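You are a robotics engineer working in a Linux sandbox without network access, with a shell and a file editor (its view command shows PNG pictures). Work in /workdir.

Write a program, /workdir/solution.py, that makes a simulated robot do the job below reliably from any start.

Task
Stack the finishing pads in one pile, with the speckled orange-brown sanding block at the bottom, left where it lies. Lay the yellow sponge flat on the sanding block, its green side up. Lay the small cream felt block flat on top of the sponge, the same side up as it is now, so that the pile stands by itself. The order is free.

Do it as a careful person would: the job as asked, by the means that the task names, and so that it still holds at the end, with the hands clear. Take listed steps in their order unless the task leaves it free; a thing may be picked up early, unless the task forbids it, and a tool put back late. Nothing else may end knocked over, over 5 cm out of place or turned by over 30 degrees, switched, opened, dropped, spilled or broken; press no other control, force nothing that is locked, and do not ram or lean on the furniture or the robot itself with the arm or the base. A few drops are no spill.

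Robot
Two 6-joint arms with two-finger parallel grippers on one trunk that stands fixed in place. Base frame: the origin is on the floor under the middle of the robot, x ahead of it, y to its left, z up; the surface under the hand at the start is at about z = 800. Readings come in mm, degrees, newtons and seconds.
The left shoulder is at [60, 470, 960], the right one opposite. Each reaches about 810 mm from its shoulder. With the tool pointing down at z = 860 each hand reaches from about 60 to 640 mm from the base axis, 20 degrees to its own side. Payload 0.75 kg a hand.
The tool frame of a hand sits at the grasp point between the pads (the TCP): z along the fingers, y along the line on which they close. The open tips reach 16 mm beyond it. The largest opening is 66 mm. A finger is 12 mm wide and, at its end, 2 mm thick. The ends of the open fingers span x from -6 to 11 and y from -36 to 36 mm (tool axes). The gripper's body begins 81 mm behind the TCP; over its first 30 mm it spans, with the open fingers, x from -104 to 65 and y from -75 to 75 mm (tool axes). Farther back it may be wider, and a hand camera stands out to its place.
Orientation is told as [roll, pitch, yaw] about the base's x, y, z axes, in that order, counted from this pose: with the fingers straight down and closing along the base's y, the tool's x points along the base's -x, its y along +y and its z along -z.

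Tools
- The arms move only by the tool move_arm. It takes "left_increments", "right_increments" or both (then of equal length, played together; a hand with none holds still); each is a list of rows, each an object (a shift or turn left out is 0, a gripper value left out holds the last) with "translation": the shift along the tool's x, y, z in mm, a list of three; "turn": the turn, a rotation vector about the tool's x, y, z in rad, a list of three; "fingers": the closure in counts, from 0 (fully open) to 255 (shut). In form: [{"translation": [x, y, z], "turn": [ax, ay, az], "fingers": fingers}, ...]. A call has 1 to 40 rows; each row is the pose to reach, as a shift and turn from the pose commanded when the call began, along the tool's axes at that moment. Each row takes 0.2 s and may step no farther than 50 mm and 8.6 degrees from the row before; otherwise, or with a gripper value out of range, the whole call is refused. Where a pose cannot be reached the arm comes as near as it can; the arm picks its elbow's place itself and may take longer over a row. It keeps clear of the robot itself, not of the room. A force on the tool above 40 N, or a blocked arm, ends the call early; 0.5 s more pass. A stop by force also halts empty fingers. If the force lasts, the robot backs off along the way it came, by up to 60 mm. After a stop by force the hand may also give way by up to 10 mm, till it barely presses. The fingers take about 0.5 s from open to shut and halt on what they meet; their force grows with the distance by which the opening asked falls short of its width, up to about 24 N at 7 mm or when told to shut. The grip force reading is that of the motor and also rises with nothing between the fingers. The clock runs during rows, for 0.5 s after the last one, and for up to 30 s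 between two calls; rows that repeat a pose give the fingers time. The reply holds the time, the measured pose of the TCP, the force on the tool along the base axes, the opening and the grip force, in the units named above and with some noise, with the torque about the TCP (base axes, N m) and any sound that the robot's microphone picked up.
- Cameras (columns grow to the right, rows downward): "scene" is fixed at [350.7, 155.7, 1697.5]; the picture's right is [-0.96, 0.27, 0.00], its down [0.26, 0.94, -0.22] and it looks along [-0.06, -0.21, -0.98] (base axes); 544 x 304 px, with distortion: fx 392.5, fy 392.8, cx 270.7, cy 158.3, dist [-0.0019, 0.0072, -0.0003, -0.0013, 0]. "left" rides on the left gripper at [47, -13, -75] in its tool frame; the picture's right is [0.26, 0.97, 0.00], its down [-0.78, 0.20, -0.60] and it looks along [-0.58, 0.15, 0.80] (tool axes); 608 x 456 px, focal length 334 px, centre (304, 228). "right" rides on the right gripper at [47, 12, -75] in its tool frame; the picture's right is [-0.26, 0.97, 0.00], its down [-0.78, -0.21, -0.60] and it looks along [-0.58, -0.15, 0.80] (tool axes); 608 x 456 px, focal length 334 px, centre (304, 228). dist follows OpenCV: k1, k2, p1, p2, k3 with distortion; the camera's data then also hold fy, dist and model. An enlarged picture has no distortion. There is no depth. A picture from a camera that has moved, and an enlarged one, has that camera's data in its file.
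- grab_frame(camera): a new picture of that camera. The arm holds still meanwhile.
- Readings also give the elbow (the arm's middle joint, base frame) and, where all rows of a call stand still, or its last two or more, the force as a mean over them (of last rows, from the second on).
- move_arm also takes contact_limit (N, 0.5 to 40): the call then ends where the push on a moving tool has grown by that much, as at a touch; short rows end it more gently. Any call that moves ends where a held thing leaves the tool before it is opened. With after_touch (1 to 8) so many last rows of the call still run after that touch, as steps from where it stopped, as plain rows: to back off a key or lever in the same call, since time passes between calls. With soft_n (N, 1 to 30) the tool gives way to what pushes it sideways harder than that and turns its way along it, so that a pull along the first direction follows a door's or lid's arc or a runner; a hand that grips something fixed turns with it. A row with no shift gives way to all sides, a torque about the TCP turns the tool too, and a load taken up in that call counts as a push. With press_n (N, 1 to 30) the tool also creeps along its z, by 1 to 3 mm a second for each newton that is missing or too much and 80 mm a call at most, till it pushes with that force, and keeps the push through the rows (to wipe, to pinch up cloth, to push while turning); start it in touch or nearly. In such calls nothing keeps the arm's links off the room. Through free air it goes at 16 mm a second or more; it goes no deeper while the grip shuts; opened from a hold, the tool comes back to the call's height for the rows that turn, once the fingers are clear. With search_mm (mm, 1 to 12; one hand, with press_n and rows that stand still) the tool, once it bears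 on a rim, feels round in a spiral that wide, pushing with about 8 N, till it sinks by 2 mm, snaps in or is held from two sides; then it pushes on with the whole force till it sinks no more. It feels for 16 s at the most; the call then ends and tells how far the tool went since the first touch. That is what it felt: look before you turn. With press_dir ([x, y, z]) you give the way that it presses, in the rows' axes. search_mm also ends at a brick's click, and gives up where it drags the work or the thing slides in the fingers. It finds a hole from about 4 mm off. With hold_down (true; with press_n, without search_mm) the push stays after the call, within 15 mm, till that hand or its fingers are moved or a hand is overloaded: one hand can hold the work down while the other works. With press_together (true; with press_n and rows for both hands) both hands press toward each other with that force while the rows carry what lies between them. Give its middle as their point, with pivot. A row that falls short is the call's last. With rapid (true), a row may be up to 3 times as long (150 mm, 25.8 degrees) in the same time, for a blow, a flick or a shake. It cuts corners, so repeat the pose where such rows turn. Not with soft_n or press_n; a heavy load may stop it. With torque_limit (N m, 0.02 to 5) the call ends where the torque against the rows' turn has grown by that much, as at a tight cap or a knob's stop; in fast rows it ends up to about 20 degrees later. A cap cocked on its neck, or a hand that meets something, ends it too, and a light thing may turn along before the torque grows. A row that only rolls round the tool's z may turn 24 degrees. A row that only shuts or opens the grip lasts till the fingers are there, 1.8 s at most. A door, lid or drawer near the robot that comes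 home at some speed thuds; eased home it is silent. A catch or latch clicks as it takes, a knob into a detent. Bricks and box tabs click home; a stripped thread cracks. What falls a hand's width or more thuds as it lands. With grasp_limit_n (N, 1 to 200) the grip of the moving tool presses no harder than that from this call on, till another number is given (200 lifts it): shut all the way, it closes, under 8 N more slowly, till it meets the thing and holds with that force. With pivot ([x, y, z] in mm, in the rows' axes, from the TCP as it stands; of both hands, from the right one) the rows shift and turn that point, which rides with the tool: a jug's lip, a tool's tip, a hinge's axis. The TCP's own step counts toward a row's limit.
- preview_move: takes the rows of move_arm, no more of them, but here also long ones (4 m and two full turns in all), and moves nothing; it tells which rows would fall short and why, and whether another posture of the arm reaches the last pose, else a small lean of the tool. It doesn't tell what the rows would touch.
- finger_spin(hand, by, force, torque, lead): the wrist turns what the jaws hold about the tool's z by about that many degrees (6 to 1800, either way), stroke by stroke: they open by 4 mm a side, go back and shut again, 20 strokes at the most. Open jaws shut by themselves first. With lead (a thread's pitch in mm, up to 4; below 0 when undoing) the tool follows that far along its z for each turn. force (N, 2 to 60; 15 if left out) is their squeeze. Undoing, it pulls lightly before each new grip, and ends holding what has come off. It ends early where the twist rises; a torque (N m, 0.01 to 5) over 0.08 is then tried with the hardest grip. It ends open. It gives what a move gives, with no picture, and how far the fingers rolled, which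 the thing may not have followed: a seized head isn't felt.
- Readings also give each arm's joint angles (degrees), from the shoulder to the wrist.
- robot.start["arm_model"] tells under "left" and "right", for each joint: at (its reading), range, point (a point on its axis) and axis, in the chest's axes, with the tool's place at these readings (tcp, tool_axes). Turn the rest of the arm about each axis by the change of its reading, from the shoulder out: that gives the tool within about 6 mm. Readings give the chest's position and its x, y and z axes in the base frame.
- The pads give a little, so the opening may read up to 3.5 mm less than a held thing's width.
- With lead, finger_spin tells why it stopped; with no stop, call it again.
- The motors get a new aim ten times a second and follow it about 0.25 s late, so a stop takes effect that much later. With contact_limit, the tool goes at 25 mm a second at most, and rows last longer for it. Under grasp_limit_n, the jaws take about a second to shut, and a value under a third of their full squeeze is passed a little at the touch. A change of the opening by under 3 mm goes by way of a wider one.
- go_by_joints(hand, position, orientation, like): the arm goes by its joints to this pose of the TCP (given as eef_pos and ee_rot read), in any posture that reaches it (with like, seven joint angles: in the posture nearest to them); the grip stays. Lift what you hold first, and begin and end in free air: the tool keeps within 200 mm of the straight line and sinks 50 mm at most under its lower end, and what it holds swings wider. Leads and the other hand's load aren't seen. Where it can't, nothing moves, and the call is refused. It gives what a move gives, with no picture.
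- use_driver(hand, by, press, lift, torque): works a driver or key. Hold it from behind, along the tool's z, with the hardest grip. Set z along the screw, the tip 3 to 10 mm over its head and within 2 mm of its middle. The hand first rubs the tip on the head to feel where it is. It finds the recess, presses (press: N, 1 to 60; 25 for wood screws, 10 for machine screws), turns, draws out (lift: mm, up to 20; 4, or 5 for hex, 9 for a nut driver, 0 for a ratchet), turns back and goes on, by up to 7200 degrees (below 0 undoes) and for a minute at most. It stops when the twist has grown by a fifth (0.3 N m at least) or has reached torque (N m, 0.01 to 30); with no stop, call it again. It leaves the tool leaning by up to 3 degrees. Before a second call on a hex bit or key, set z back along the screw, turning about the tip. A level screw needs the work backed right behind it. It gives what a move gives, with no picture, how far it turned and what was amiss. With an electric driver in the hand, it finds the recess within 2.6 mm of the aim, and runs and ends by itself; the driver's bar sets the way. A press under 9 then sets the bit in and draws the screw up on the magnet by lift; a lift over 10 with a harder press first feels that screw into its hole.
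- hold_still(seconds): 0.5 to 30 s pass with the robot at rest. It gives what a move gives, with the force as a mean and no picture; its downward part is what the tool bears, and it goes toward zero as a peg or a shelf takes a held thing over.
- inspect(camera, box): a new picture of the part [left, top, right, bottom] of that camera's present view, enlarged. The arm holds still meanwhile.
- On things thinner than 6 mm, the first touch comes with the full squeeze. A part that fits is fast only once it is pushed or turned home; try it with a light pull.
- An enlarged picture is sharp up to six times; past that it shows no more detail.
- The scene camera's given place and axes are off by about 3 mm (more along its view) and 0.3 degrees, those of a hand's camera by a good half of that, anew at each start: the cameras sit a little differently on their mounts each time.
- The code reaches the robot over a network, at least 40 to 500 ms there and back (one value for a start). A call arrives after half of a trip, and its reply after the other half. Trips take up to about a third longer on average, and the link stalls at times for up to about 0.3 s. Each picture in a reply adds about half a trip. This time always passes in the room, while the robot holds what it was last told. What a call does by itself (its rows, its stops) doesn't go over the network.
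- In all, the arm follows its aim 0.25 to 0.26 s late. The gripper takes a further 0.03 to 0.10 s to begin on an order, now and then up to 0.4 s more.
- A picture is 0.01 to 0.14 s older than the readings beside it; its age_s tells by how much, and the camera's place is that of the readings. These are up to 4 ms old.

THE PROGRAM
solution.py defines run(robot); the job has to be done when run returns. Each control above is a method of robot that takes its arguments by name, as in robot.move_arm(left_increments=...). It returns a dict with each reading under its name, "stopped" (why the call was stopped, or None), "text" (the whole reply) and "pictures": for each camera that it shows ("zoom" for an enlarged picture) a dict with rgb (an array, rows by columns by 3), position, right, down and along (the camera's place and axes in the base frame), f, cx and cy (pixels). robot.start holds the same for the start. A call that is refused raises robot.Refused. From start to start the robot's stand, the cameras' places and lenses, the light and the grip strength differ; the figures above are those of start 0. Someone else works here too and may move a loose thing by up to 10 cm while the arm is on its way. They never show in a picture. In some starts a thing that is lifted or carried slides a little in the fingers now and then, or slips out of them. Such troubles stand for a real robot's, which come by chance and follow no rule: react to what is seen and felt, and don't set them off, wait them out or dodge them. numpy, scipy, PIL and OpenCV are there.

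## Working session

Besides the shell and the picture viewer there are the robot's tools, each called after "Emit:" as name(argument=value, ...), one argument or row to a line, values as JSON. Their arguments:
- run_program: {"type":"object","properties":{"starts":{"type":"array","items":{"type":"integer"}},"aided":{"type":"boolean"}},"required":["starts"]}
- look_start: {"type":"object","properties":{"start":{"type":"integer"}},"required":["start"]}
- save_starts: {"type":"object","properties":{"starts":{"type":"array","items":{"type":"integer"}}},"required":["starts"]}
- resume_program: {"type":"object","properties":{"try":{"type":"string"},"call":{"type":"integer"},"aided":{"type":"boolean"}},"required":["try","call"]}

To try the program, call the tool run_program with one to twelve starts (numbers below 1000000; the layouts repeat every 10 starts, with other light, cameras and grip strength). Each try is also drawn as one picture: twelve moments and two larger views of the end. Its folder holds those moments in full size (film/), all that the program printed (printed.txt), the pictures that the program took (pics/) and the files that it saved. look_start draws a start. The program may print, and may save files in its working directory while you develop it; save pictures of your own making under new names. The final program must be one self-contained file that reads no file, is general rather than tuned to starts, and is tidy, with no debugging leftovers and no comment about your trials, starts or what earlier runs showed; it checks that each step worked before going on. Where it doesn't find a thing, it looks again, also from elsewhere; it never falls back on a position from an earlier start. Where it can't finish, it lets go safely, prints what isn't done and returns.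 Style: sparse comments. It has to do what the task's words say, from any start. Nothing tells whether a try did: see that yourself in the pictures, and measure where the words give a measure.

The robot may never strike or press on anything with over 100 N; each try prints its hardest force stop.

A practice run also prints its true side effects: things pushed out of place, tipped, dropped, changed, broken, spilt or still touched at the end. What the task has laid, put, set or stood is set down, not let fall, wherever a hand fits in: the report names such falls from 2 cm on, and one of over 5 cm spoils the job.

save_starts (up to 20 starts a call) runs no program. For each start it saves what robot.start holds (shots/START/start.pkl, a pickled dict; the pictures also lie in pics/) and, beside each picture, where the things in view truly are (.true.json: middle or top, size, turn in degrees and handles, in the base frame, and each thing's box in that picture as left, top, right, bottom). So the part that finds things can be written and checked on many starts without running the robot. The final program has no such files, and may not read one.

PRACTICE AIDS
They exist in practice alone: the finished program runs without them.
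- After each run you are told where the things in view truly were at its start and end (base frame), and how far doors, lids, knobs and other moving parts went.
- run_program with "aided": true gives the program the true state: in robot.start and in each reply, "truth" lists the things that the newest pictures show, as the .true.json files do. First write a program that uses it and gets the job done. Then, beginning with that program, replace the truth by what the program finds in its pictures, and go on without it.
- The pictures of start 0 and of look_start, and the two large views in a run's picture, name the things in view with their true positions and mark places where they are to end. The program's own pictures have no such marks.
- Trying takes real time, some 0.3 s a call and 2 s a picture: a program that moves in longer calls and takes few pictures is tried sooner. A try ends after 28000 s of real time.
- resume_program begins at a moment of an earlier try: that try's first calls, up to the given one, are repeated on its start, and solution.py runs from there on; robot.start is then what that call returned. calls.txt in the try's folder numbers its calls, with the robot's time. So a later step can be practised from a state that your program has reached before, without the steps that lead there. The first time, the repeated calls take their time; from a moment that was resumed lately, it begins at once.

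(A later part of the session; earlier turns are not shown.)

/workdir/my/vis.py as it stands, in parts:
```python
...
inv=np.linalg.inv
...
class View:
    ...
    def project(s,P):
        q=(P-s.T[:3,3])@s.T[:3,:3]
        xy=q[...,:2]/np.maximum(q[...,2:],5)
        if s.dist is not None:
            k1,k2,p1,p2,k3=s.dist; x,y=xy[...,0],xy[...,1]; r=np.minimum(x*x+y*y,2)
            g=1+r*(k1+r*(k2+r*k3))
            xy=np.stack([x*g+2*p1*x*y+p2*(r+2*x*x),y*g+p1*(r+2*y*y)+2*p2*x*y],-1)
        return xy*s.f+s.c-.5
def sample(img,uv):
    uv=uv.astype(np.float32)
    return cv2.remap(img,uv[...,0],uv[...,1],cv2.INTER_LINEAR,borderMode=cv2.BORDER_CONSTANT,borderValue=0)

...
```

View /workdir/start0/pics/000_scene.png

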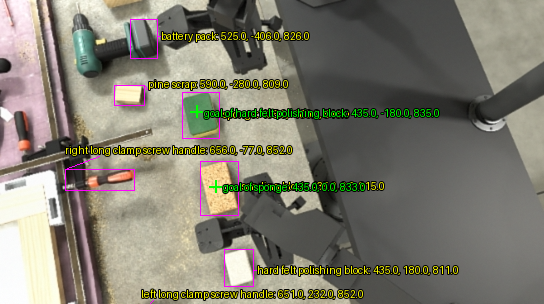

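View /workdir/my/scenes0.png

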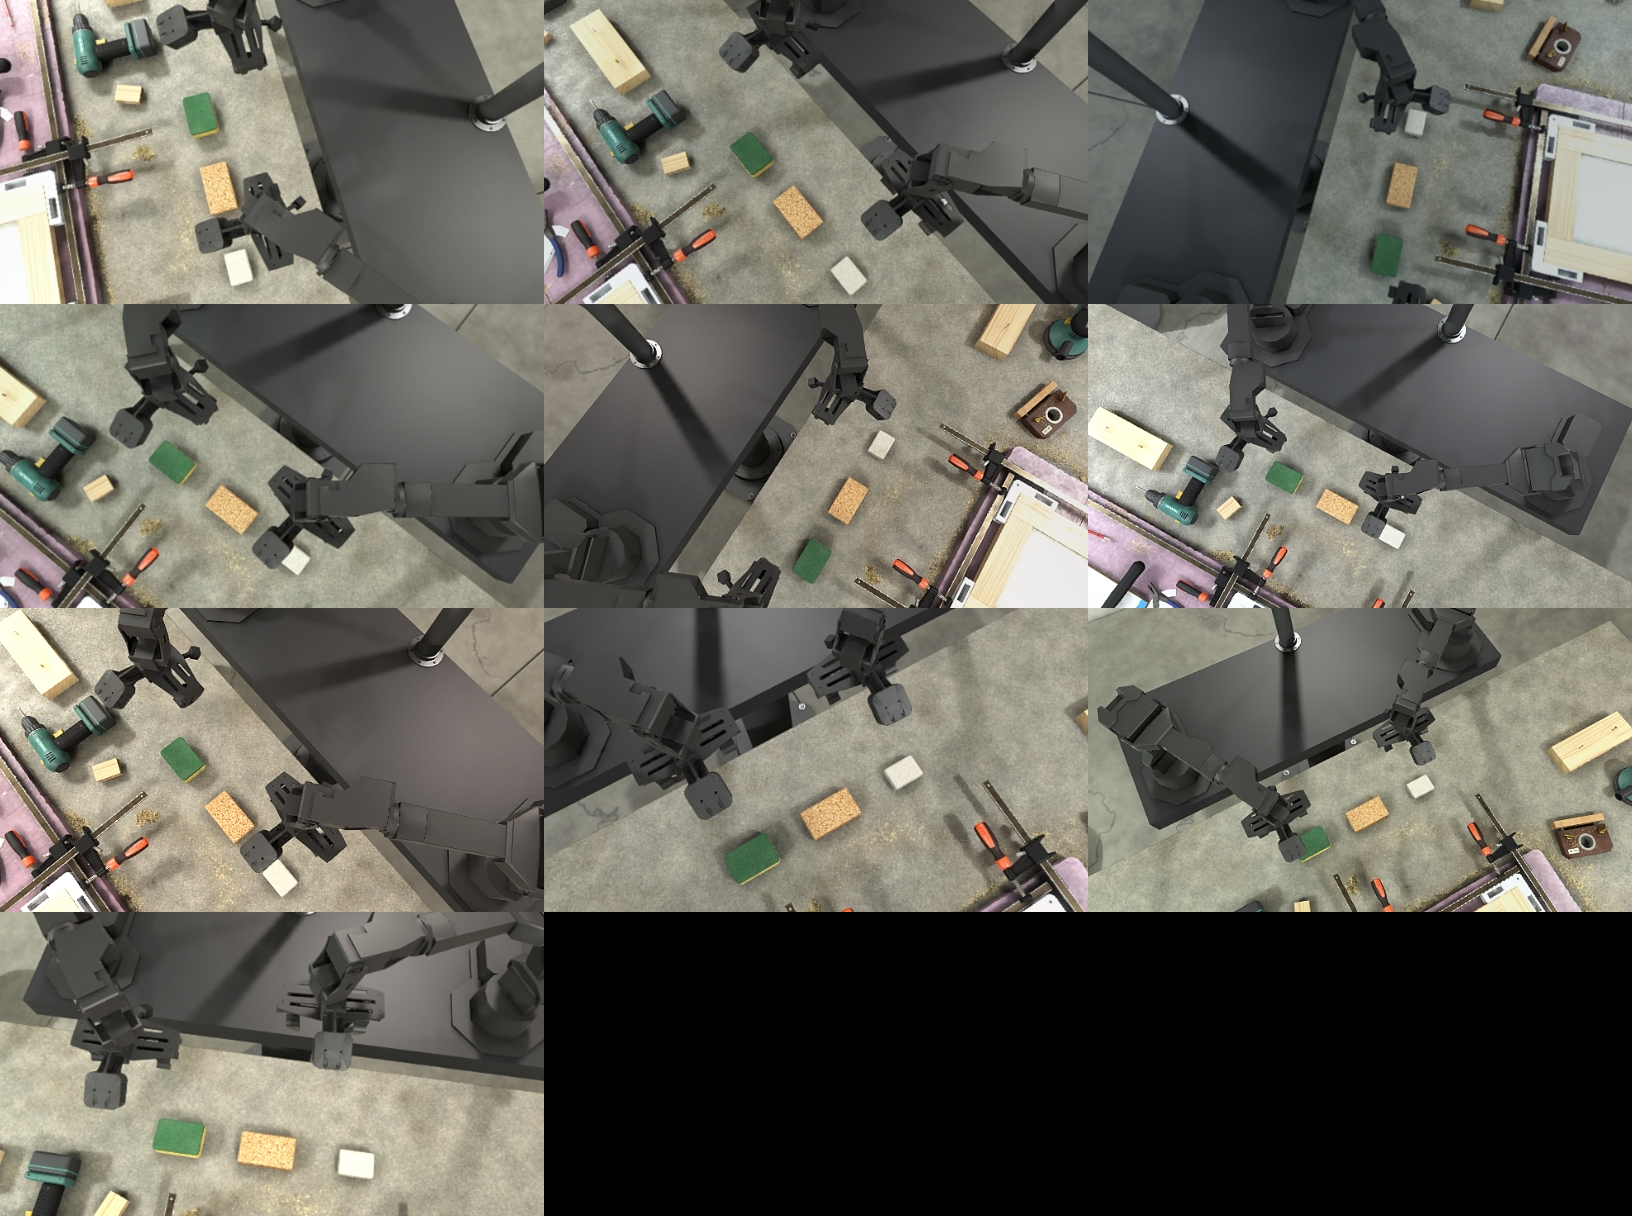

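```bash
cd /workdir && python3 - <<'E'
import json,glob,pickle
for n in range(20):
    f=glob.glob(f'shots/{n}/pics/*scene*.true.json')
    t=json.load(open(f[0]))
    t=t if isinstance(t,list) else t['things']
    st=pickle.load(open(f'shots/{n}/start.pkl','rb'))
    d={x['name']:x for x in t}
    print(n,[(k[:6],d[k]['centre'],d[k].get('turn',d[k].get('yaw'))) for k in ('sponge','sanding block','hard felt polishing block') if k in d],st['left_eef_pos'],st['right_eef_pos'])
print(t[0])
print(st.keys())
E
nproc; free -g | head -2; ls runs/003_start0 runs/003_start0/pics; cat runs/003_start0/calls.txt
```

```text
0 [('sponge', [435.0, -180.0, 816.0], None), ('sandin', [435.0, 0.0, 815.0], -90.0), ('hard f', [435.0, 180.0, 811.0], -90.0)] [336.5, 109.6, 982.5] [310.0, -170.5, 1090.4]
1 [('sponge', [485.0, -230.0, 816.0], None), ('sandin', [485.0, -50.0, 815.0], -90.0), ('hard f', [485.0, 130.0, 811.0], -90.0)] [338.9, 102.7, 1016.1] [340.8, -243.3, 1063.1]
2 [('sponge', [435.0, -230.0, 816.0], None), ('sandin', [435.0, -50.0, 815.0], -90.0), ('hard f', [435.0, 130.0, 811.0], -90.0)] [347.3, 68.5, 981.5] [457.7, -333.4, 1025.3]
3 [('sponge', [435.0, -180.0, 816.0], None), ('sandin', [435.0, 0.0, 815.0], -90.0), ('hard f', [435.0, 180.0, 811.0], -90.0)] [332.4, 123.5, 1025.0] [316.1, -160.1, 1056.2]
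4 [('sponge', [485.0, -230.0, 816.0], None), ('sandin', [485.0, -50.0, 815.0], -90.0), ('hard f', [485.0, 130.0, 811.0], -90.0)] [339.8, 97.1, 982.1] [410.1, -322.3, 1039.3]
5 [('sponge', [435.0, -230.0, 816.0], None), ('sandin', [435.0, -50.0, 815.0], -90.0), ('hard f', [435.0, 130.0, 811.0], -90.0)] [347.6, 65.0, 981.7] [375.3, -286.3, 1045.4]
6 [('sponge', [435.0, -180.0, 816.0], None), ('sandin', [435.0, 0.0, 815.0], -90.0), ('hard f', [435.0, 180.0, 811.0], -90.0)] [333.7, 119.1, 1019.3] [354.5, -221.9, 1037.5]
7 [('sponge', [485.0, -230.0, 816.0], None), ('sandin', [485.0, -50.0, 815.0], -90.0), ('hard f', [485.0, 130.0, 811.0], -90.0)] [350.5, 51.5, 1036.3] [357.7, -216.8, 1044.2]
8 [('sponge', [435.0, -230.0, 816.0], None), ('sandin', [435.0, -50.0, 815.0], -90.0), ('hard f', [435.0, 130.0, 811.0], -90.0)] [342.8, 88.4, 1004.1] [396.6, -260.6, 1012.3]
9 [('sponge', [435.0, -180.0, 816.0], None), ('sandin', [435.0, 0.0, 815.0], -90.0), ('hard f', [435.0, 180.0, 811.0], -90.0)] [281.8, 68.7, 1058.1] [360.0, -212.8, 1024.1]
10 [('sponge', [435.0, -180.0, 816.0], None), ('sandin', [435.0, 0.0, 815.0], -90.0), ('hard f', [435.0, 180.0, 811.0], -90.0)] [272.6, 99.4, 1063.5] [364.5, -205.0, 1052.6]
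11 [('sponge', [485.0, -230.0, 816.0], None), ('sandin', [485.0, -50.0, 815.0], -90.0), ('hard f', [485.0, 130.0, 811.0], -90.0)] [345.3, 77.3, 981.7] [335.3, -250.4, 1104.6]
12 [('sponge', [435.0, -230.0, 816.0], None), ('sandin', [435.0, -50.0, 815.0], -90.0), ('hard f', [435.0, 130.0, 811.0], -90.0)] [345.2, 76.4, 981.8] [435.6, -255.8, 1005.8]
13 [('sponge', [435.0, -180.0, 816.0], None), ('sandin', [435.0, 0.0, 815.0], -90.0), ('hard f', [435.0, 180.0, 811.0], -90.0)] [341.0, 96.5, 1007.5] [264.4, -119.8, 1083.5]
14 [('sponge', [485.0, -230.0, 816.0], None), ('sandin', [485.0, -50.0, 815.0], -90.0), ('hard f', [485.0, 130.0, 811.0], -90.0)] [277.7, 84.5, 1071.0] [342.9, -239.6, 1062.1]
15 [('sponge', [435.0, -230.0, 816.0], None), ('sandin', [435.0, -50.0, 815.0], -90.0), ('hard f', [435.0, 130.0, 811.0], -90.0)] [352.0, 36.2, 980.9] [360.6, -210.6, 1016.0]
16 [('sponge', [435.0, -180.0, 816.0], None), ('sandin', [435.0, 0.0, 815.0], -90.0), ('hard f', [435.0, 180.0, 811.0], -90.0)] [346.4, 74.6, 1013.4] [262.3, -123.8, 1089.5]
17 [('sponge', [485.0, -230.0, 816.0], None), ('sandin', [485.0, -50.0, 815.0], -90.0), ('hard f', [485.0, 130.0, 811.0], -90.0)] [281.2, 71.4, 1059.2] [414.7, -268.9, 1015.2]
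18 [('sponge', [435.0, -230.0, 816.0], None), ('sandin', [435.0, -50.0, 815.0], -90.0), ('hard f', [435.0, 130.0, 811.0], -90.0)] [283.2, 62.3, 1072.4] [340.2, -244.2, 1069.6]
19 [('sponge', [435.0, -180.0, 816.0], None), ('sandin', [435.0, 0.0, 815.0], -90.0), ('hard f', [435.0, 180.0, 811.0], -90.0)] [330.5, 128.2, 1030.9] [302.3, -184.5, 1096.2]
{'name': 'sponge', 'centre': [435.0, -180.0, 816.0], 'corners': [[465.0, -225.0, 803.0], [465.0, -135.0, 803.0], [405.0, -135.0, 803.0], [405.0, -225.0, 829.0]], 'top_z': 832.0, 'box': [206, 233, 254, 278]}
dict_keys(['stopped', 'text', 't', 'left_eef_pos', 'left_ee_rot', 'left_ft_force', 'left_moment', 'left_width', 'left_grip_force', 'left_joint angles', 'left_elbow', 'right_eef_pos', 'right_ee_rot', 'right_ft_force', 'right_moment', 'right_width', 'right_grip_force', 'right_joint angles', 'right_elbow', 'chest position', 'chest axes', 'pictures', 'arm_model'])
2
               total        used        free      shared  buff/cache   available
Mem:               3           0           3           0           0           3
runs/003_start0:
calls.txt
film
film.png
log.pkl
pics
printed.txt
solution.py

runs/003_start0/pics:
000_left.json
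000_left.png
000_right.json
000_right.png
000_scene.json
000_scene.png
002_left.json
002_left.png
003_right.json
003_right.png
004_scene.json
004_scene.png
005_zoom.json
005_zoom.png
007_left.json
007_left.png
008_right.json
008_right.png
010_left.json
010_left.png
011_right.json
011_right.png
014_left.json
014_left.png
015_right.json
015_right.png
017_left.json
017_left.png
018_right.json
018_right.png
1 3.8 s move_arm
2 3.9 s grab_frame
3 4.0 s grab_frame
4 4.1 s grab_frame
5 4.2 s inspect
6 6.2 s move_arm
7 6.3 s grab_frame
8 6.4 s grab_frame
9 8.0 s move_arm
10 8.1 s grab_frame
11 8.2 s grab_frame
12 9.8 s move_arm
13 9.9 s grab_frame
14 10.0 s grab_frame
15 11.6 s move_arm
16 11.7 s grab_frame
17 11.8 s grab_frame
```

```bash
cd /workdir && cat > my/t4.py <<'E'
import sys,json,glob,pickle; sys.path.insert(0,'my')
from vis import *
np.set_printoptions(suppress=True,precision=2,linewidth=200)
rows={}
for n in range(20):
    st=pickle.load(open(f'shots/{n}/start.pkl','rb'))
    t=json.load(open(glob.glob(f'shots/{n}/pics/*scene*.true.json')[0])); t=t if isinstance(t,list) else t['things']
    d={x['name']:x for x in t}
    v=View(st['pictures']['scene'])
    c=np.array(d['sanding block']['centre'])
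    for k,p in (('sponge',c+[0,-180,17]),('cork',c+[0,0,15]),('felt',c+[0,180,7]),('table',c+[80,100,-15]),('pine',c+[155,-280,4])):
        g=np.stack(np.meshgrid(np.arange(-14,15,2),np.arange(-14,15,2),[0]),-1)[:,:,0]+p
        uv=v.project(g); a=[sample(x,uv) for x in (v.lum,v.rg,v.bg)]
        if np.median(a[0])<3.6: continue
        rows.setdefault(k,[]).append([np.exp(np.median(a[0]))-8,np.median(a[1]),np.median(a[2]),a[0].std(),a[2].std()])
for k,r in rows.items():
    r=np.array(r); print(k,len(r)); print(np.percentile(r,[0,15,50,85,100],axis=0).T)
print([x for x in t if x['name']!='sponge'][:12])
E
python3 my/t4.py
```

```text
sponge 20
[[ 60.84  75.23  86.6  103.61 109.74]
 [ -0.49  -0.47  -0.47  -0.46  -0.41]
 [ -0.33  -0.28  -0.27  -0.26  -0.24]
 [  0.02   0.02   0.02   0.03   0.17]
 [  0.01   0.01   0.01   0.01   0.11]]
cork 20
[[135.76 174.31 186.07 205.95 210.07]
 [  0.08   0.1    0.16   0.19   0.2 ]
 [ -0.27  -0.27  -0.25  -0.23  -0.22]
 [  0.02   0.03   0.03   0.04   0.28]
 [  0.01   0.01   0.01   0.02   0.07]]
felt 20
[[173.14 223.74 235.22 251.29 254.55]
 [ -0.05  -0.03  -0.     0.     0.01]
 [ -0.01   0.     0.02   0.07   0.09]
 [  0.     0.     0.01   0.01   0.15]
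 [  0.     0.     0.     0.     0.01]]
table 20
[[121.38 150.37 163.46 180.58 188.5 ]
 [  0.02   0.02   0.02   0.03   0.03]
 [ -0.1   -0.06  -0.05  -0.04  -0.04]
 [  0.03   0.03   0.04   0.05   0.22]
 [  0.01   0.01   0.01   0.02   0.04]]
pine 9
[[191.16 205.03 217.05 222.97 231.36]
 [  0.     0.01   0.06   0.09   0.09]
 [ -0.17  -0.17  -0.14  -0.13  -0.12]
 [  0.02   0.02   0.04   0.07   2.62]
 [  0.01   0.01   0.01   0.03   0.06]]
[{'name': 'sanding block', 'centre': [435.0, 0.0, 815.0], 'size': [110.0, 62.0, 30.0], 'yaw': -90.0, 'tilt': 0, 'foot_top_z': [800.0, 830.0], 'box': [269, 190, 321, 237]}, {'name': 'hard felt polishing block', 'centre': [435.0, 180.0, 811.0], 'size': [70.0, 50.0, 22.0], 'yaw': -90.0, 'tilt': 0, 'foot_top_z': [800.0, 822.0], 'box': [338, 158, 372, 190]}, {'name': 'left long clamp screw handle', 'centre': [651.0, 232.0, 852.0], 'handles': [[632.0, 233.0, 852.0]], 'moves': 'turns', 'axis': [1.0, -0.06, 0.0], 'pivot': [642.0, 233.0, 852.0], 'now': 0.0, 'shut_open': [-3888.0, 216.0], 'box': [418, 214, 463, 276]}, {'name': 'battery pack', 'centre': [525.0, -406.0, 826.0], 'size': [78.0, 52.0, 40.0], 'yaw': -90.0, 'tilt': 90, 'foot_top_z': [800.0, 852.0]}, {'name': 'pine scrap', 'centre': [590.0, -280.0, 809.0], 'size': [60.0, 40.0, 19.0], 'yaw': -20.0, 'tilt': 0, 'foot_top_z': [800.0, 819.0]}, {'name': 'right long clamp screw handle', 'centre': [656.0, -77.0, 852.0], 'handles': [[636.0, -76.0, 852.0]], 'moves': 'turns', 'axis': [1.0, -0.07, 0.0], 'pivot': [646.0, -77.0, 852.0], 'now': -0.0, 'shut_open': [-3024.0, 1080.0], 'box': [308, 294, 328, 317]}, {'name': 'left long clamp clutch tab', 'centre': [689.0, 267.0, 853.0], 'moves': 'turns', 'axis': [0.0, 0.0, 1.0], 'pivot': [692.0, 309.0, 853.0], 'now': -0.0, 'shut_open': [0.0, 9.0], 'box': [453, 229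, 477, 243]}, {'name': 'left long clamp sliding jaw', 'centre': [704.0, 284.0, 853.0], 'handles': [[702.0, 297.0, 865.0]], 'moves': 'slides', 'axis': [-1.0, 0.01, 0.0], 'now': 876.5, 'shut_open': [68.0, 1000.0], 'box': [444, 223, 489, 265]}]
```

```bash
cd /workdir && python3 - <<'E'
import cv2,numpy as np,glob
fs=['runs/003_start0/pics/007_left.png','runs/003_start1/pics/014_left.png','runs/003_start2/pics/017_left.png','runs/003_start3/pics/010_left.png','runs/003_start4/pics/018_right.png','runs/003_start5/pics/011_right.png']+sorted(glob.glob('runs/009_start2/pics/*right.png'))[1:4]
ims=[cv2.resize(cv2.imread(f),(456,342),interpolation=cv2.INTER_AREA) for f in fs]
cv2.imwrite('my/a.png',np.vstack([np.hstack(ims[i:i+3]) for i in (0,3,6)]))
E
```

```text
[ WARN:0@0.036] global loadsave.cpp:275 findDecoder imread_('runs/003_start3/pics/010_left.png'): can't open/read file: check file path/integrity
Traceback (most recent call last):
  File "<stdin>", line 3, in <module>
cv2.error: OpenCV(4.12.0) /io/opencv/modules/imgproc/src/resize.cpp:4208: error: (-215:Assertion failed) !ssize.empty() in function 'resize'
```

View /workdir/my/a.png

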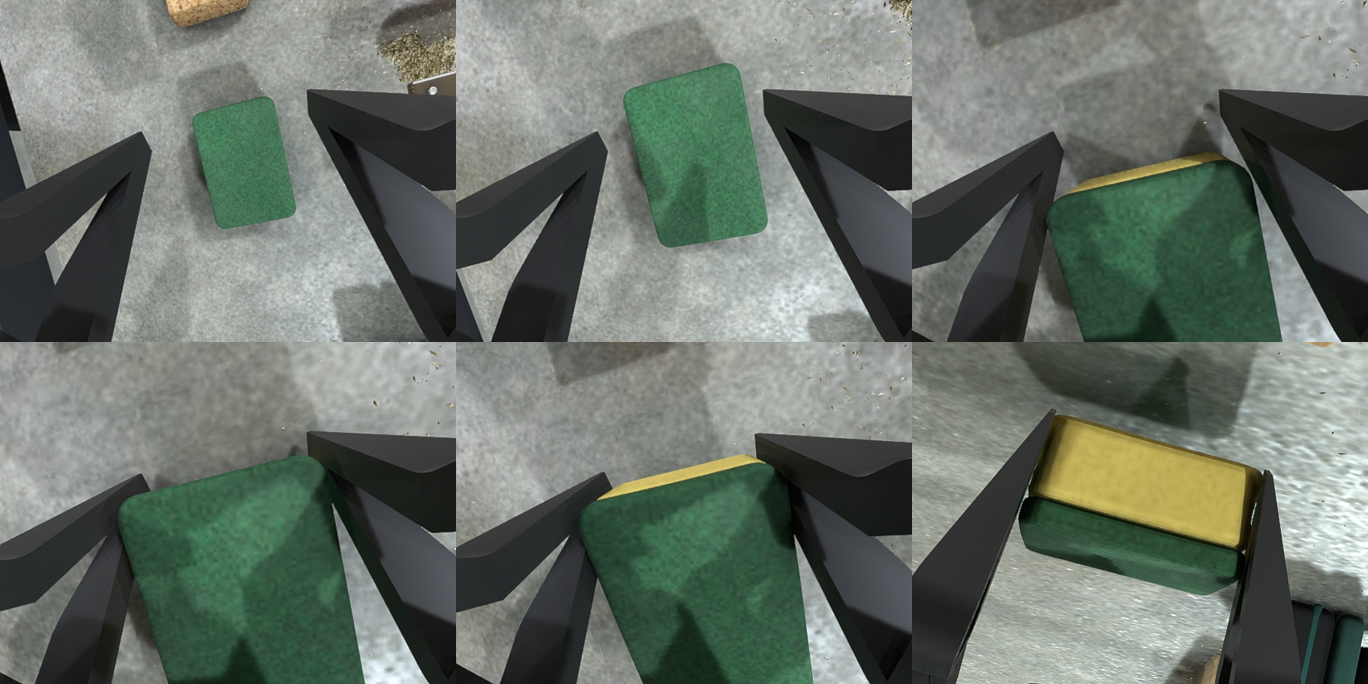

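```bash
cd /workdir && cat > my/p1.py <<'E'
"""Stack the sponge on the sanding block and the felt block on the sponge.

Lengths are in mm and poses are 4x4 matrices in the base frame. A pad's frame
sits at its centre, with x along its length and z up.
"""
import itertools

import cv2
import numpy as np
from numpy.linalg import inv, norm
from scipy.spatial.transform import Rotation

TABLE = 800.0
OPENING = 66.0


# ---------------------------------------------------------------- geometry

def turn(vector):
    return cv2.Rodrigues(np.array(vector, float))[0]


def rotvec(R):
    return Rotation.from_matrix(R[:3, :3]).as_rotvec()


def pose(R=np.eye(3), p=(0, 0, 0)):
    T = np.eye(4)
    T[:3, :3], T[:3, 3] = R, p
    return T


def flat(x=0, y=0, z=0, yaw=0):
    return pose(turn([0, 0, yaw]), (x, y, z))


def apply(T, points):
    return np.asarray(points, float) @ T[:3, :3].T + T[:3, 3]


def yaw_of(T):
    return np.arctan2(T[1, 0], T[0, 0])


def tilt_of(T):
    return np.degrees(np.arccos(np.clip(T[2, 2], -1, 1)))


def levelled(T):
    return flat(*T[:3, 3], yaw_of(T))


def facing(T, other):
    """The same pad pose, taken from the end that matches the other pose."""
    return T if T[:3, 0] @ other[:3, 0] >= 0 else T @ flat(yaw=np.pi)


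def near(A, B, mm, degrees):
    D = inv(A) @ facing(B, A)
    return norm(D[:3, 3]) < mm and np.degrees(norm(rotvec(D))) < degrees


def ramp(value, zero, one):
    return np.clip((value - zero) / (one - zero), 0, 1)


def rounded_box(length, width, low, high, corner, edge):
    points = []
    for z, up in ((high - edge, 1), (low + edge, -1)):
        for b in np.radians([0, 30, 60, 90]):
            r = corner - edge + edge * np.cos(b)
            for quarter, (sx, sy) in enumerate(((1, 1), (-1, 1), (-1, -1), (1, -1))):
                for a in np.radians(90 * quarter + np.arange(0, 91, 30)):
                    points.append((sx * (length / 2 - corner) + r * np.cos(a),
                                   sy * (width / 2 - corner) + r * np.sin(a),
                                   z + up * edge * np.sin(b)))
    return np.array(points)


class Pad:
    """A pad's size, and the upper layer whose outline shows in its colour."""

    def __init__(self, name, colour, size, layer, corner, edge):
        self.name, self.colour = name, colour
        self.length, self.width, self.height = size
        top = self.height / 2
        self.layer = rounded_box(self.length, self.width, top - layer, top, corner, edge)
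        self.body = rounded_box(self.length, self.width, -top, top, corner, edge)
        grid = np.mgrid[-.4:.41:.1, -.4:.41:.1].reshape(2, -1).T
        self.face = np.c_[grid * size[:2], np.full(len(grid), top)]


BLOCK = Pad('sanding block', 'cork', (110, 62, 30), 26, 3, 3)
SPONGE = Pad('sponge', 'green', (96, 66, 32), 7, 7, 2)
FELT = Pad('felt block', 'cream', (70, 50, 22), 8, 4, 4)


# ------------------------------------------------------------------ vision

def sample(image, uv):
    uv = np.atleast_3d(uv.T).T.astype(np.float32)
    return cv2.remap(image, uv[..., 0], uv[..., 1], cv2.INTER_LINEAR).squeeze()


class View:
    """A picture with its camera model, colour maps and a mask of usable pixels."""

    def __init__(self, picture):
        self.rgb = picture['rgb']
        axes = np.array([picture['right'], picture['down'], picture['along']]).T
        self.pose = pose(axes, picture['position'])
        self.focal = np.array([picture['f'], picture.get('fy', picture['f'])])
        self.centre = np.array([picture['cx'], picture['cy']]) - .5
        self.dist = picture.get('dist')

        log = np.log(cv2.GaussianBlur(self.rgb.astype(np.float32), (0, 0), .8) + 8)
        light = log.mean(2)
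        red, blue = log[..., 0] - log[..., 1], log[..., 2] - log[..., 1]
        grey = (light > np.log(90)) & (light < np.log(235)) & (abs(red) < .22) & (abs(blue) < .28)
        if grey.mean() < .02:
            grey[:] = True
        self.light, red, blue = (m - np.median(m[grey]) for m in (light, red, blue))
        warm = red - blue
        self.contrast = {'green': ramp(-red, 0, .5), 'cork': ramp(warm, 0, .4), 'cream': self.light / .35}
        self.likeness = {
            'green': ramp(-red, .15, .3) * ramp(-blue, .02, .12),
            'cork': ramp(warm, .15, .27) * ramp(red, .55, .4) * ramp(blue, -.7, -.55),
            'cream': ramp(self.light, -.25, 0) * ramp(abs(warm), .16, .08) * ramp(abs(red), .2, .1)}
        self.bare = (abs(self.light) < .3) & (abs(warm) < .15) & (abs(red) < .1)
        self.free = np.ones(light.shape, np.float32)

    def project(self, points):
        q = apply(inv(self.pose), points)
        xy = q[..., :2] / np.maximum(q[..., 2:], 5)
        if self.dist is not None:
            k1, k2, p1, p2, k3 = self.dist
            x, y = xy[..., 0], xy[..., 1]
            r = np.minimum(x * x + y * y, 2)
            gain = 1 + r * (k1 + r * (k2 + r * k3))
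            xy = np.stack([x * gain + 2 * p1 * x * y + p2 * (r + 2 * x * x),
                           y * gain + p1 * (r + 2 * y * y) + 2 * p2 * x * y], -1)
        return xy * self.focal + self.centre

    def hide(self, points, margin):
        hull = cv2.convexHull(np.round(self.project(points)).astype(np.int32))
        cv2.fillConvexPoly(self.free, hull, 0)
        cv2.polylines(self.free, [hull], True, 0, 2 * margin)

    def hide_dark(self):
        dark = (self.light < -.5) & (self.contrast['green'] < .3)
        dark = cv2.morphologyEx(dark.astype(np.uint8), cv2.MORPH_OPEN, np.ones((5, 5)))
        self.free[cv2.dilate(dark, np.ones((5, 5))) > 0] = 0


def outline(view, T, shape, count=140):
    """Evenly spread points of the shape's silhouette, with outward normals in the picture."""
    uv = view.project(apply(T, shape))
    ring = cv2.convexHull(uv.astype(np.float32), returnPoints=False).ravel()
    ring = np.r_[ring, ring[0]]
    sides = np.diff(uv[ring], axis=0)
    lengths = np.hypot(*sides.T) + 1e-9
    run_up = np.r_[0, np.cumsum(lengths)]
    at = (np.arange(count) + .5) * run_up[-1] / count
    k = np.searchsorted(run_up, at) - 1
    part = ((at - run_up[k]) / lengths[k])[:, None]
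    along = sides[k] / lengths[k, None]
    return shape[ring[k]] * (1 - part) + shape[ring[k + 1]] * part, along[:, ::-1] * [1, -1]


def edges(view, image, uv, normals, reach):
    """Offset and strength of the steepest fall along each normal, and whether the point is in sight."""
    steps = np.arange(-reach - 2, reach + 2.1, .5)
    lines = uv[:, None] + steps[:, None] * normals[:, None]
    across = normals[:, None, ::-1] * [-1, 1]
    profile = np.mean([sample(image, lines + k * across) for k in range(-2, 3)], 0)
    free = sample(view.free, lines) > .99
    free, steps = free[:, :-6] & free[:, 6:], steps[3:-3]
    fall = np.where(free, profile[:, :-6] - profile[:, 6:], 0)
    i = np.arange(len(uv))
    k = np.argmax(fall[:, 1:-1] * np.exp(-.5 * (steps[1:-1] / reach) ** 2), 1) + 1
    a, b, c = fall[i, k - 1], fall[i, k], fall[i, k + 1]
    offset = steps[k] + .5 * np.clip(.5 * (a - c) / np.minimum(a - 2 * b + c, -1e-6), -1, 1)
    return offset, b * (free[i, k - 1] & free[i, k + 1]), free[:, len(steps) // 2]


class Fit:
    """A pad's pose, drawn from a guess onto its outline in a view.

    slack holds the spread of the guess: shifts in mm, then turns in degrees, in the pad's axes.
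    """

    def __init__(self, view, pad, guess, slack, reaches):
        prior = (np.array(slack) * np.repeat([1, np.pi / 180], 3)) ** -2.
        probes = np.repeat([.05, .001], 3)

        def moved(x):
            return guess @ pose(turn(x[3:]), x[:3])

        def misfit(x):
            return ((view.project(apply(moved(x), points)) - found) * normals).sum(1)

        x = np.zeros(6)
        for reach in reaches:
            points, normals = outline(view, moved(x), pad.layer)
            uv = view.project(apply(moved(x), points))
            offset, strength, in_sight = edges(view, view.contrast[pad.colour], uv, normals, reach)
            found, trust = uv + offset[:, None] * normals, ramp(strength, .06, .26)
            for n in range(1, 5):
                r = misfit(x)
                J = np.stack([(misfit(x + e) - r) / e.sum() for e in np.diag(probes)], 1)
                w = trust / (1 + (r / max(.8, reach / 2 / n)) ** 2) / 4
                x = x - np.linalg.solve(J.T @ (J * w[:, None]) + np.diag(prior), J.T @ (w * r) + prior * x)
        self.pose = moved(x)
        self.seen = in_sight.mean()
        self.match = ((abs(misfit(x)) < 1.8) & (trust > .2)).sum() / max(in_sight.sum(), 1)
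        face = view.project(apply(self.pose, pad.face))
        free = sample(view.free, face)
        self.colour = (sample(view.likeness[pad.colour], face) * free).sum() / max(free.sum(), 1)


def candidates(view, pad, z, count=3, cell=3.0):
    """The likeliest flat poses of a pad centred at height z, by a search over the work area."""
    xs, ys = np.arange(200, 760, cell), np.arange(-520, 520, cell)
    uv = view.project(np.stack(np.meshgrid(xs, ys, z + pad.height / 2, indexing='ij'), -1)[:, :, 0])
    free = sample(view.free, uv)
    contrast = sample(view.contrast[pad.colour], uv)
    likeness = sample(view.likeness[pad.colour], uv)

    def mean(image, region):
        kernel = region.astype(np.float32) / region.sum()
        seen = cv2.filter2D(free, -1, kernel, borderType=cv2.BORDER_CONSTANT)
        total = cv2.filter2D(image * free, -1, kernel, borderType=cv2.BORDER_CONSTANT)
        return total / np.maximum(seen, .01), seen

    half = int((np.hypot(pad.length, pad.width) / 2 + 12) / cell)
    a, b = np.mgrid[-half:half + 1, -half:half + 1] * cell
    yaws, scores = np.radians(np.arange(0, 180, 7.5)), []
    for yaw in yaws:
        u, v = a * np.cos(yaw) + b * np.sin(yaw), b * np.cos(yaw) - a * np.sin(yaw)
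        du, dv = abs(u) - pad.length / 2, abs(v) - pad.width / 2
        inside = (du < -2) & (dv < -2)
        ends, flanks = (dv < 0) & (abs(du - 7) < 5), (du < 0) & (abs(dv - 7) < 5)
        inner, seen = mean(contrast, inside)
        outer, sides_seen = zip(*(mean(contrast, side) for side in
                                  (ends & (u > 0), ends & (u < 0), flanks & (v > 0), flanks & (v < 0))))
        step, weight = np.clip(inner - np.array(outer), -1, 1), ramp(np.array(sides_seen), .1, .5)
        weakest = np.where(weight > .5, step, 1).min(0)
        overall = (step * weight).sum(0) / (weight.sum(0) + .5)
        scores.append((overall + np.minimum(weakest, overall)) * mean(likeness, inside)[0] * ramp(seen, .15, .5))
    best, which, poses = np.max(scores, 0), np.argmax(scores, 0), []
    for _ in range(count):
        i, j = np.unravel_index(best.argmax(), best.shape)
        if best[i, j] < .15:
            break
        poses.append(flat(xs[i], ys[j], z, yaws[which[i, j]]))
        cv2.circle(best, (int(j), int(i)), int(pad.width / 2 / cell), 0, -1)
    return poses
E
cat > my/t5.py <<'E'
import sys,json,glob,pickle,time; sys.path.insert(0,'my')
from p1 import *
np.set_printoptions(suppress=True,precision=1,linewidth=200)
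for n in range(20):
    st=pickle.load(open(f'shots/{n}/start.pkl','rb'))
    t=json.load(open(glob.glob(f'shots/{n}/pics/*scene*.true.json')[0])); t=t if isinstance(t,list) else t['things']
    d={x['name']:x for x in t}
    v=View(st['pictures']['scene']); v.hide_dark(); t0=time.time(); L=[]
    for pad,k in ((BLOCK,'sanding block'),(SPONGE,'sponge'),(FELT,'hard felt polishing block')):
        s=pad.colour[:2]+':'
        for c in candidates(v,pad,TABLE+pad.height/2):
            f=Fit(v,pad,c,[6,6,.3,.3,.3,6],(4,3,2,2))
            e=f.pose[:3,3]-d[k]['centre']
            s+=(' (%.0f,%.0f,%.0f° '%(e[0],e[1],np.degrees(yaw_of(f.pose))-90) if norm(e)<25 else ' [X ')+'m%.2f s%.1f c%.1f)'%(f.match,f.seen,f.colour)
        L.append(s)
    print(n,*L,'%.1fs'%(time.time()-t0))
E
python3 my/t5.py
```

```text
0 co: (-6,4,-1° m0.91 s1.0 c1.0) [X m0.57 s0.6 c0.9) [X m0.50 s0.4 c0.8) gr: (-6,5,0° m0.96 s1.0 c1.0) [X m0.21 s1.0 c0.6) [X m0.21 s1.0 c0.6) cr: (-5,2,0° m1.00 s1.0 c1.0) [X m0.56 s1.0 c0.8) [X m0.95 s0.5 c1.0) 2.6s
1 co: (3,2,1° m1.00 s1.0 c1.0) [X m0.18 s1.0 c0.7) [X m0.17 s1.0 c0.7) gr: (3,3,-1° m0.99 s1.0 c1.0) [X m0.19 s1.0 c0.6) [X m0.20 s1.0 c0.6) cr: (3,0,0° m1.00 s1.0 c1.0) [X m0.72 s0.7 c1.0) [X m0.65 s1.0 c0.9) 2.6s
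2 co: (-6,2,0° m1.00 s1.0 c1.0) [X m0.92 s0.3 c0.9) [X m0.30 s0.6 c0.6) gr: (-7,3,0° m1.00 s0.8 c1.0) (12,-19,72° m0.28 s0.7 c0.7) [X m0.24 s0.9 c0.7) cr: (-6,1,0° m1.00 s0.7 c1.0) [X m0.68 s0.7 c0.9) (-16,10,-85° m0.59 s0.5 c1.0) 2.6s
3 co: (-3,-0,-1° m0.89 s1.0 c1.0) [X m0.26 s1.0 c0.7) [X m0.20 s1.0 c0.7) gr: (-4,-2,0° m1.00 s1.0 c1.0) [X m0.26 s0.9 c0.6) [X m0.20 s1.0 c0.6) cr: [X m0.50 s0.8 c1.0) (-3,-1,1° m0.86 s0.8 c0.8) [X m0.79 s1.0 c0.9) 2.5s
4 co: (-1,-3,0° m1.00 s1.0 c1.0) [X m0.21 s1.0 c0.7) [X m0.22 s1.0 c0.7) gr: (-2,-3,0° m1.00 s1.0 c1.0) [X m0.21 s1.0 c0.6) [X m0.25 s1.0 c0.6) cr: (-2,-2,0° m1.00 s1.0 c1.0) [X m0.68 s0.2 c1.0) [X m0.71 s1.0 c0.8) 2.5s
5 co: (-3,8,0° m1.00 s1.0 c1.0) [X m0.29 s1.0 c0.7) (-10,-21,-46° m0.25 s1.0 c0.7) gr: (-3,6,-0° m1.00 s1.0 c1.0) [X m0.27 s1.0 c0.6) [X m0.28 s0.9 c0.6) cr: (-2,9,0° m1.00 s1.0 c1.0) [X m0.81 s1.0 c0.9) [X m0.72 s0.7 c1.0) 2.6s
6 co: (0,4,1° m0.99 s1.0 c1.0) [X m0.29 s0.9 c0.7) [X m0.19 s1.0 c0.7) gr: (2,1,0° m1.00 s1.0 c1.0) [X m0.21 s1.0 c0.6) [X m0.21 s1.0 c0.6) cr: (1,2,0° m0.99 s1.0 c1.0) [X m0.56 s0.6 c0.9) [X m0.66 s1.0 c1.0) 2.6s
7 co: (0,2,-0° m1.00 s1.0 c1.0) [X m0.16 s1.0 c0.7) [X m0.14 s1.0 c0.7) gr: (-2,2,0° m1.00 s0.9 c1.0) [X m0.21 s0.9 c0.7) [X m0.16 s1.0 c0.6) cr: (-1,2,0° m1.00 s1.0 c1.0) [X m0.34 s1.0 c1.0) [X m0.51 s0.7 c1.0) 2.6s
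8 co: (-5,-7,-0° m1.00 s1.0 c1.0) [X m0.79 s0.5 c0.9) [X m0.41 s0.5 c0.6) gr: (-8,-8,-0° m0.97 s0.7 c0.9) (-7,22,-3° m0.57 s0.9 c0.7) [X m0.32 s0.5 c0.8) cr: (-6,-7,-0° m1.00 s1.0 c1.0) [X m0.78 s0.6 c0.8) [X m0.77 s0.7 c0.7) 2.6s
9 co: (-6,-4,-0° m0.77 s1.0 c1.0) [X m0.31 s1.0 c0.6) [X m0.23 s1.0 c0.7) gr: (-9,-6,-0° m1.00 s1.0 c1.0) [X m0.16 s1.0 c0.6) [X m0.18 s1.0 c0.6) cr: [X m0.74 s0.7 c0.7) (-6,-4,0° m1.00 s1.0 c0.6) [X m0.65 s0.7 c0.9) 2.6s
10 co: (1,-3,-0° m0.96 s1.0 c1.0) [X m0.20 s1.0 c0.7) [X m0.28 s1.0 c0.7) gr: (-3,-4,-1° m1.00 s1.0 c1.0) [X m0.19 s1.0 c0.6) [X m0.18 s1.0 c0.6) cr: (1,-4,1° m1.00 s1.0 c0.9) [X m0.78 s0.3 c1.0) [X m0.46 s0.5 c0.9) 2.6s
11 co: (2,-1,0° m0.91 s1.0 c1.0) [X m0.22 s1.0 c0.7) [X m0.28 s1.0 c0.6) gr: (-1,-2,0° m0.99 s1.0 c1.0) [X m0.19 s1.0 c0.6) [X m0.19 s1.0 c0.6) cr: (1,-2,-0° m1.00 s1.0 c0.9) [X m0.66 s1.0 c1.0) [X m0.51 s0.6 c0.9) 2.6s
12 co: (-0,3,0° m1.00 s1.0 c1.0) [X m0.90 s0.5 c0.9) [X m0.52 s0.7 c0.9) gr: (3,3,2° m0.90 s0.3 c1.0) [X m0.53 s0.4 c0.9) [X m0.03 s0.2 c0.7) cr: (-0,3,-1° m0.96 s0.7 c1.0) [X m0.81 s1.0 c0.8) [X m0.46 s0.6 c0.9) 2.5s
13 co: (2,-1,-0° m1.00 s0.4 c1.0) [X m0.73 s0.5 c1.0) [X m0.41 s0.6 c0.6) gr: (2,-2,1° m0.98 s1.0 c1.0) [X m0.24 s1.0 c0.6) [X m0.24 s1.0 c0.6) cr: (1,-1,0° m1.00 s0.8 c1.0) (-9,-14,-76° m0.62 s0.7 c0.9) [X m1.00 s0.3 c0.9) 2.5s
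14 co: (-0,-2,-0° m0.88 s1.0 c1.0) [X m0.28 s1.0 c0.7) [X m0.29 s1.0 c0.7) gr: (-4,-1,-1° m1.00 s0.9 c1.0) [X m0.18 s0.9 c0.7) [X m0.17 s1.0 c0.6) cr: (-1,-2,-0° m1.00 s1.0 c0.8) [X m0.54 s1.0 c1.0) (8,19,-42° m0.21 s1.0 c0.8) 2.5s
15 co: (2,-4,-0° m1.00 s1.0 c1.0) (-4,23,46° m0.19 s0.9 c0.7) [X m0.15 s1.0 c0.7) gr: (-1,-6,-0° m0.99 s1.0 c1.0) [X m0.25 s0.9 c0.6) [X m0.20 s1.0 c0.6) cr: (2,-5,0° m1.00 s1.0 c1.0) [X m0.62 s0.7 c1.0) [X m0.71 s0.5 c0.8) 2.5s
16 co: (-4,0,7° m0.82 s0.7 c0.9) [X m0.49 s0.9 c0.7) [X m0.55 s1.0 c0.6) gr: (-1,1,0° m1.00 s1.0 c1.0) [X m0.29 s1.0 c0.6) [X m0.28 s0.9 c0.6) cr: (-1,4,0° m1.00 s1.0 c1.0) [X m0.88 s1.0 c0.9) [X m0.57 s0.8 c0.9) 2.4s
17 co: (6,-5,-1° m1.00 s1.0 c1.0) [X m0.21 s1.0 c0.7) [X m0.21 s1.0 c0.7) gr: (3,-5,-0° m0.99 s1.0 c1.0) [X m0.19 s1.0 c0.6) [X m0.18 s0.9 c0.6) cr: (6,-7,0° m1.00 s1.0 c1.0) [X m0.52 s0.6 c1.0) (16,7,-67° m0.29 s1.0 c0.9) 2.4s
18 co: (2,-1,-0° m0.79 s1.0 c1.0) [X m0.32 s1.0 c0.6) [X m0.26 s1.0 c0.7) gr: (-1,2,-0° m0.89 s1.0 c1.0) [X m0.17 s1.0 c0.6) [X m0.20 s1.0 c0.6) cr: (1,-3,-0° m1.00 s1.0 c0.7) [X m0.50 s0.7 c1.0) [X m0.41 s0.8 c0.5) 2.4s
19 co: (3,4,-1° m0.91 s1.0 c1.0) [X m0.19 s0.5 c0.7) [X m0.26 s1.0 c0.7) gr: (1,4,-0° m1.00 s1.0 c1.0) [X m0.20 s1.0 c0.6) [X m0.22 s1.0 c0.6) cr: (3,4,-0° m1.00 s1.0 c1.0) (12,21,-45° m0.25 s1.0 c0.9) [X m0.76 s1.0 c1.0) 2.5s
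```

```bash
cd /workdir && python3 - <<'E'
import re
s=open('my/p1.py').read()
s=s.replace("ramp(abs(warm), .16, .08) * ramp(abs(red), .2, .1)}","ramp(abs(warm + .07), .24, .17) * ramp(abs(red), .2, .1)}")
s=s.replace("poses.append(flat(xs[i], ys[j], z, yaws[which[i, j]]))","poses.append((best[i, j], flat(xs[i], ys[j], z, yaws[which[i, j]])))")
open('my/p1.py','w').write(s)
E
cat > my/t5.py <<'E'
import sys,json,glob,pickle,time; sys.path.insert(0,'my')
from p1 import *
np.set_printoptions(suppress=True,precision=1,linewidth=200)
for n in range(20):
    st=pickle.load(open(f'shots/{n}/start.pkl','rb'))
    t=json.load(open(glob.glob(f'shots/{n}/pics/*scene*.true.json')[0])); t=t if isinstance(t,list) else t['things']
    d={x['name']:x for x in t}
    v=View(st['pictures']['scene']); v.hide_dark(); t0=time.time(); L=[]
    for pad,k in ((FELT,'hard felt polishing block'),):
        s=pad.colour[:2]+':'
        for sc,c in candidates(v,pad,TABLE+pad.height/2):
            f=Fit(v,pad,c,[6,6,.3,.3,.3,6],(4,3,2,2))
            e=f.pose[:3,3]-d[k]['centre']
            s+=(' (OK ' if norm(e)<12 else ' [%d,%d '%tuple(f.pose[:2,3]))+'%.2f m%.2f s%.1f c%.1f)'%(sc,f.match,f.seen,f.colour)
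        L.append(s)
    print(n,*L)
E
python3 my/t5.py
```

```text
0 cr: (OK 1.78 m1.00 s1.0 c1.0) [709,-509 1.57 m0.56 s1.0 c0.8) [449,-491 1.56 m0.95 s0.5 c1.0)
1 cr: (OK 1.78 m1.00 s1.0 c1.0) [650,-499 1.24 m0.72 s0.7 c1.0) [686,-175 1.23 m0.65 s1.0 c0.9)
2 cr: (OK 1.75 m1.00 s0.7 c1.0) [765,293 0.96 m0.68 s0.7 c0.9) [418,140 0.81 m0.59 s0.5 c1.0)
3 cr: [615,-490 1.45 m0.50 s0.8 c1.0) (OK 1.45 m0.86 s0.8 c0.8) [625,-134 1.36 m0.79 s1.0 c0.9)
4 cr: (OK 1.78 m1.00 s1.0 c1.0) [303,-419 1.15 m0.68 s0.2 c1.0) [683,-180 1.10 m0.71 s1.0 c0.8)
5 cr: (OK 1.78 m1.00 s1.0 c1.0) [634,-172 1.43 m0.81 s1.0 c0.9) [593,-501 1.15 m0.72 s0.7 c1.0)
6 cr: (OK 1.78 m1.00 s1.0 c1.0) [721,-511 1.56 m0.56 s0.6 c0.9) [467,-513 1.43 m0.66 s1.0 c1.0)
7 cr: (OK 1.78 m1.00 s1.0 c1.0) [496,156 0.80 m0.34 s1.0 c1.0) [301,124 0.65 m0.51 s0.7 c1.0)
8 cr: (OK 1.78 m1.00 s1.0 c1.0) [644,-180 1.29 m0.78 s0.6 c0.8) [633,-175 0.88 m0.77 s0.7 c0.7)
9 cr: (OK 1.78 m1.00 s1.0 c1.0) [571,-296 1.36 m0.74 s0.7 c0.8) [586,-282 1.13 m0.73 s0.4 c0.7)
10 cr: (OK 1.78 m1.00 s1.0 c1.0) [264,-281 0.70 m0.78 s0.3 c1.0) [295,-290 0.65 m0.46 s0.5 c0.9)
11 cr: (OK 1.78 m1.00 s1.0 c1.0) [535,-129 0.62 m0.66 s1.0 c1.0) [303,-352 0.61 m0.51 s0.6 c0.9)
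12 cr: (OK 1.78 m0.96 s0.7 c1.0) [630,-174 1.18 m0.81 s1.0 c0.8) [590,-247 0.91 m0.46 s0.6 c0.9)
13 cr: (OK 1.78 m1.00 s0.8 c1.0) [426,165 1.48 m0.62 s0.7 c0.9) [592,-457 1.34 m1.00 s0.3 c0.9)
14 cr: (OK 1.78 m1.00 s1.0 c1.0) [493,151 0.64 m0.29 s1.0 c1.0) [536,-138 0.60 m0.54 s1.0 c1.0)
15 cr: (OK 1.78 m1.00 s1.0 c1.0) [595,-512 1.34 m0.62 s0.7 c1.0) [632,-181 1.23 m0.71 s0.5 c0.8)
16 cr: (OK 1.78 m1.00 s1.0 c1.0) [630,-127 1.32 m0.88 s1.0 c0.9) [697,-515 1.21 m0.57 s0.8 c0.9)
17 cr: (OK 1.78 m1.00 s1.0 c1.0) [431,-310 0.72 m0.52 s0.6 c1.0) [500,137 0.70 m0.29 s1.0 c0.9)
18 cr: (OK 1.78 m1.00 s1.0 c1.0) [405,-312 0.77 m0.50 s0.7 c1.0) [447,150 0.65 m0.29 s1.0 c1.0)
19 cr: (OK 1.78 m1.00 s1.0 c1.0) [446,201 0.76 m0.25 s1.0 c0.9) [493,-83 0.62 m0.76 s1.0 c1.0)
```

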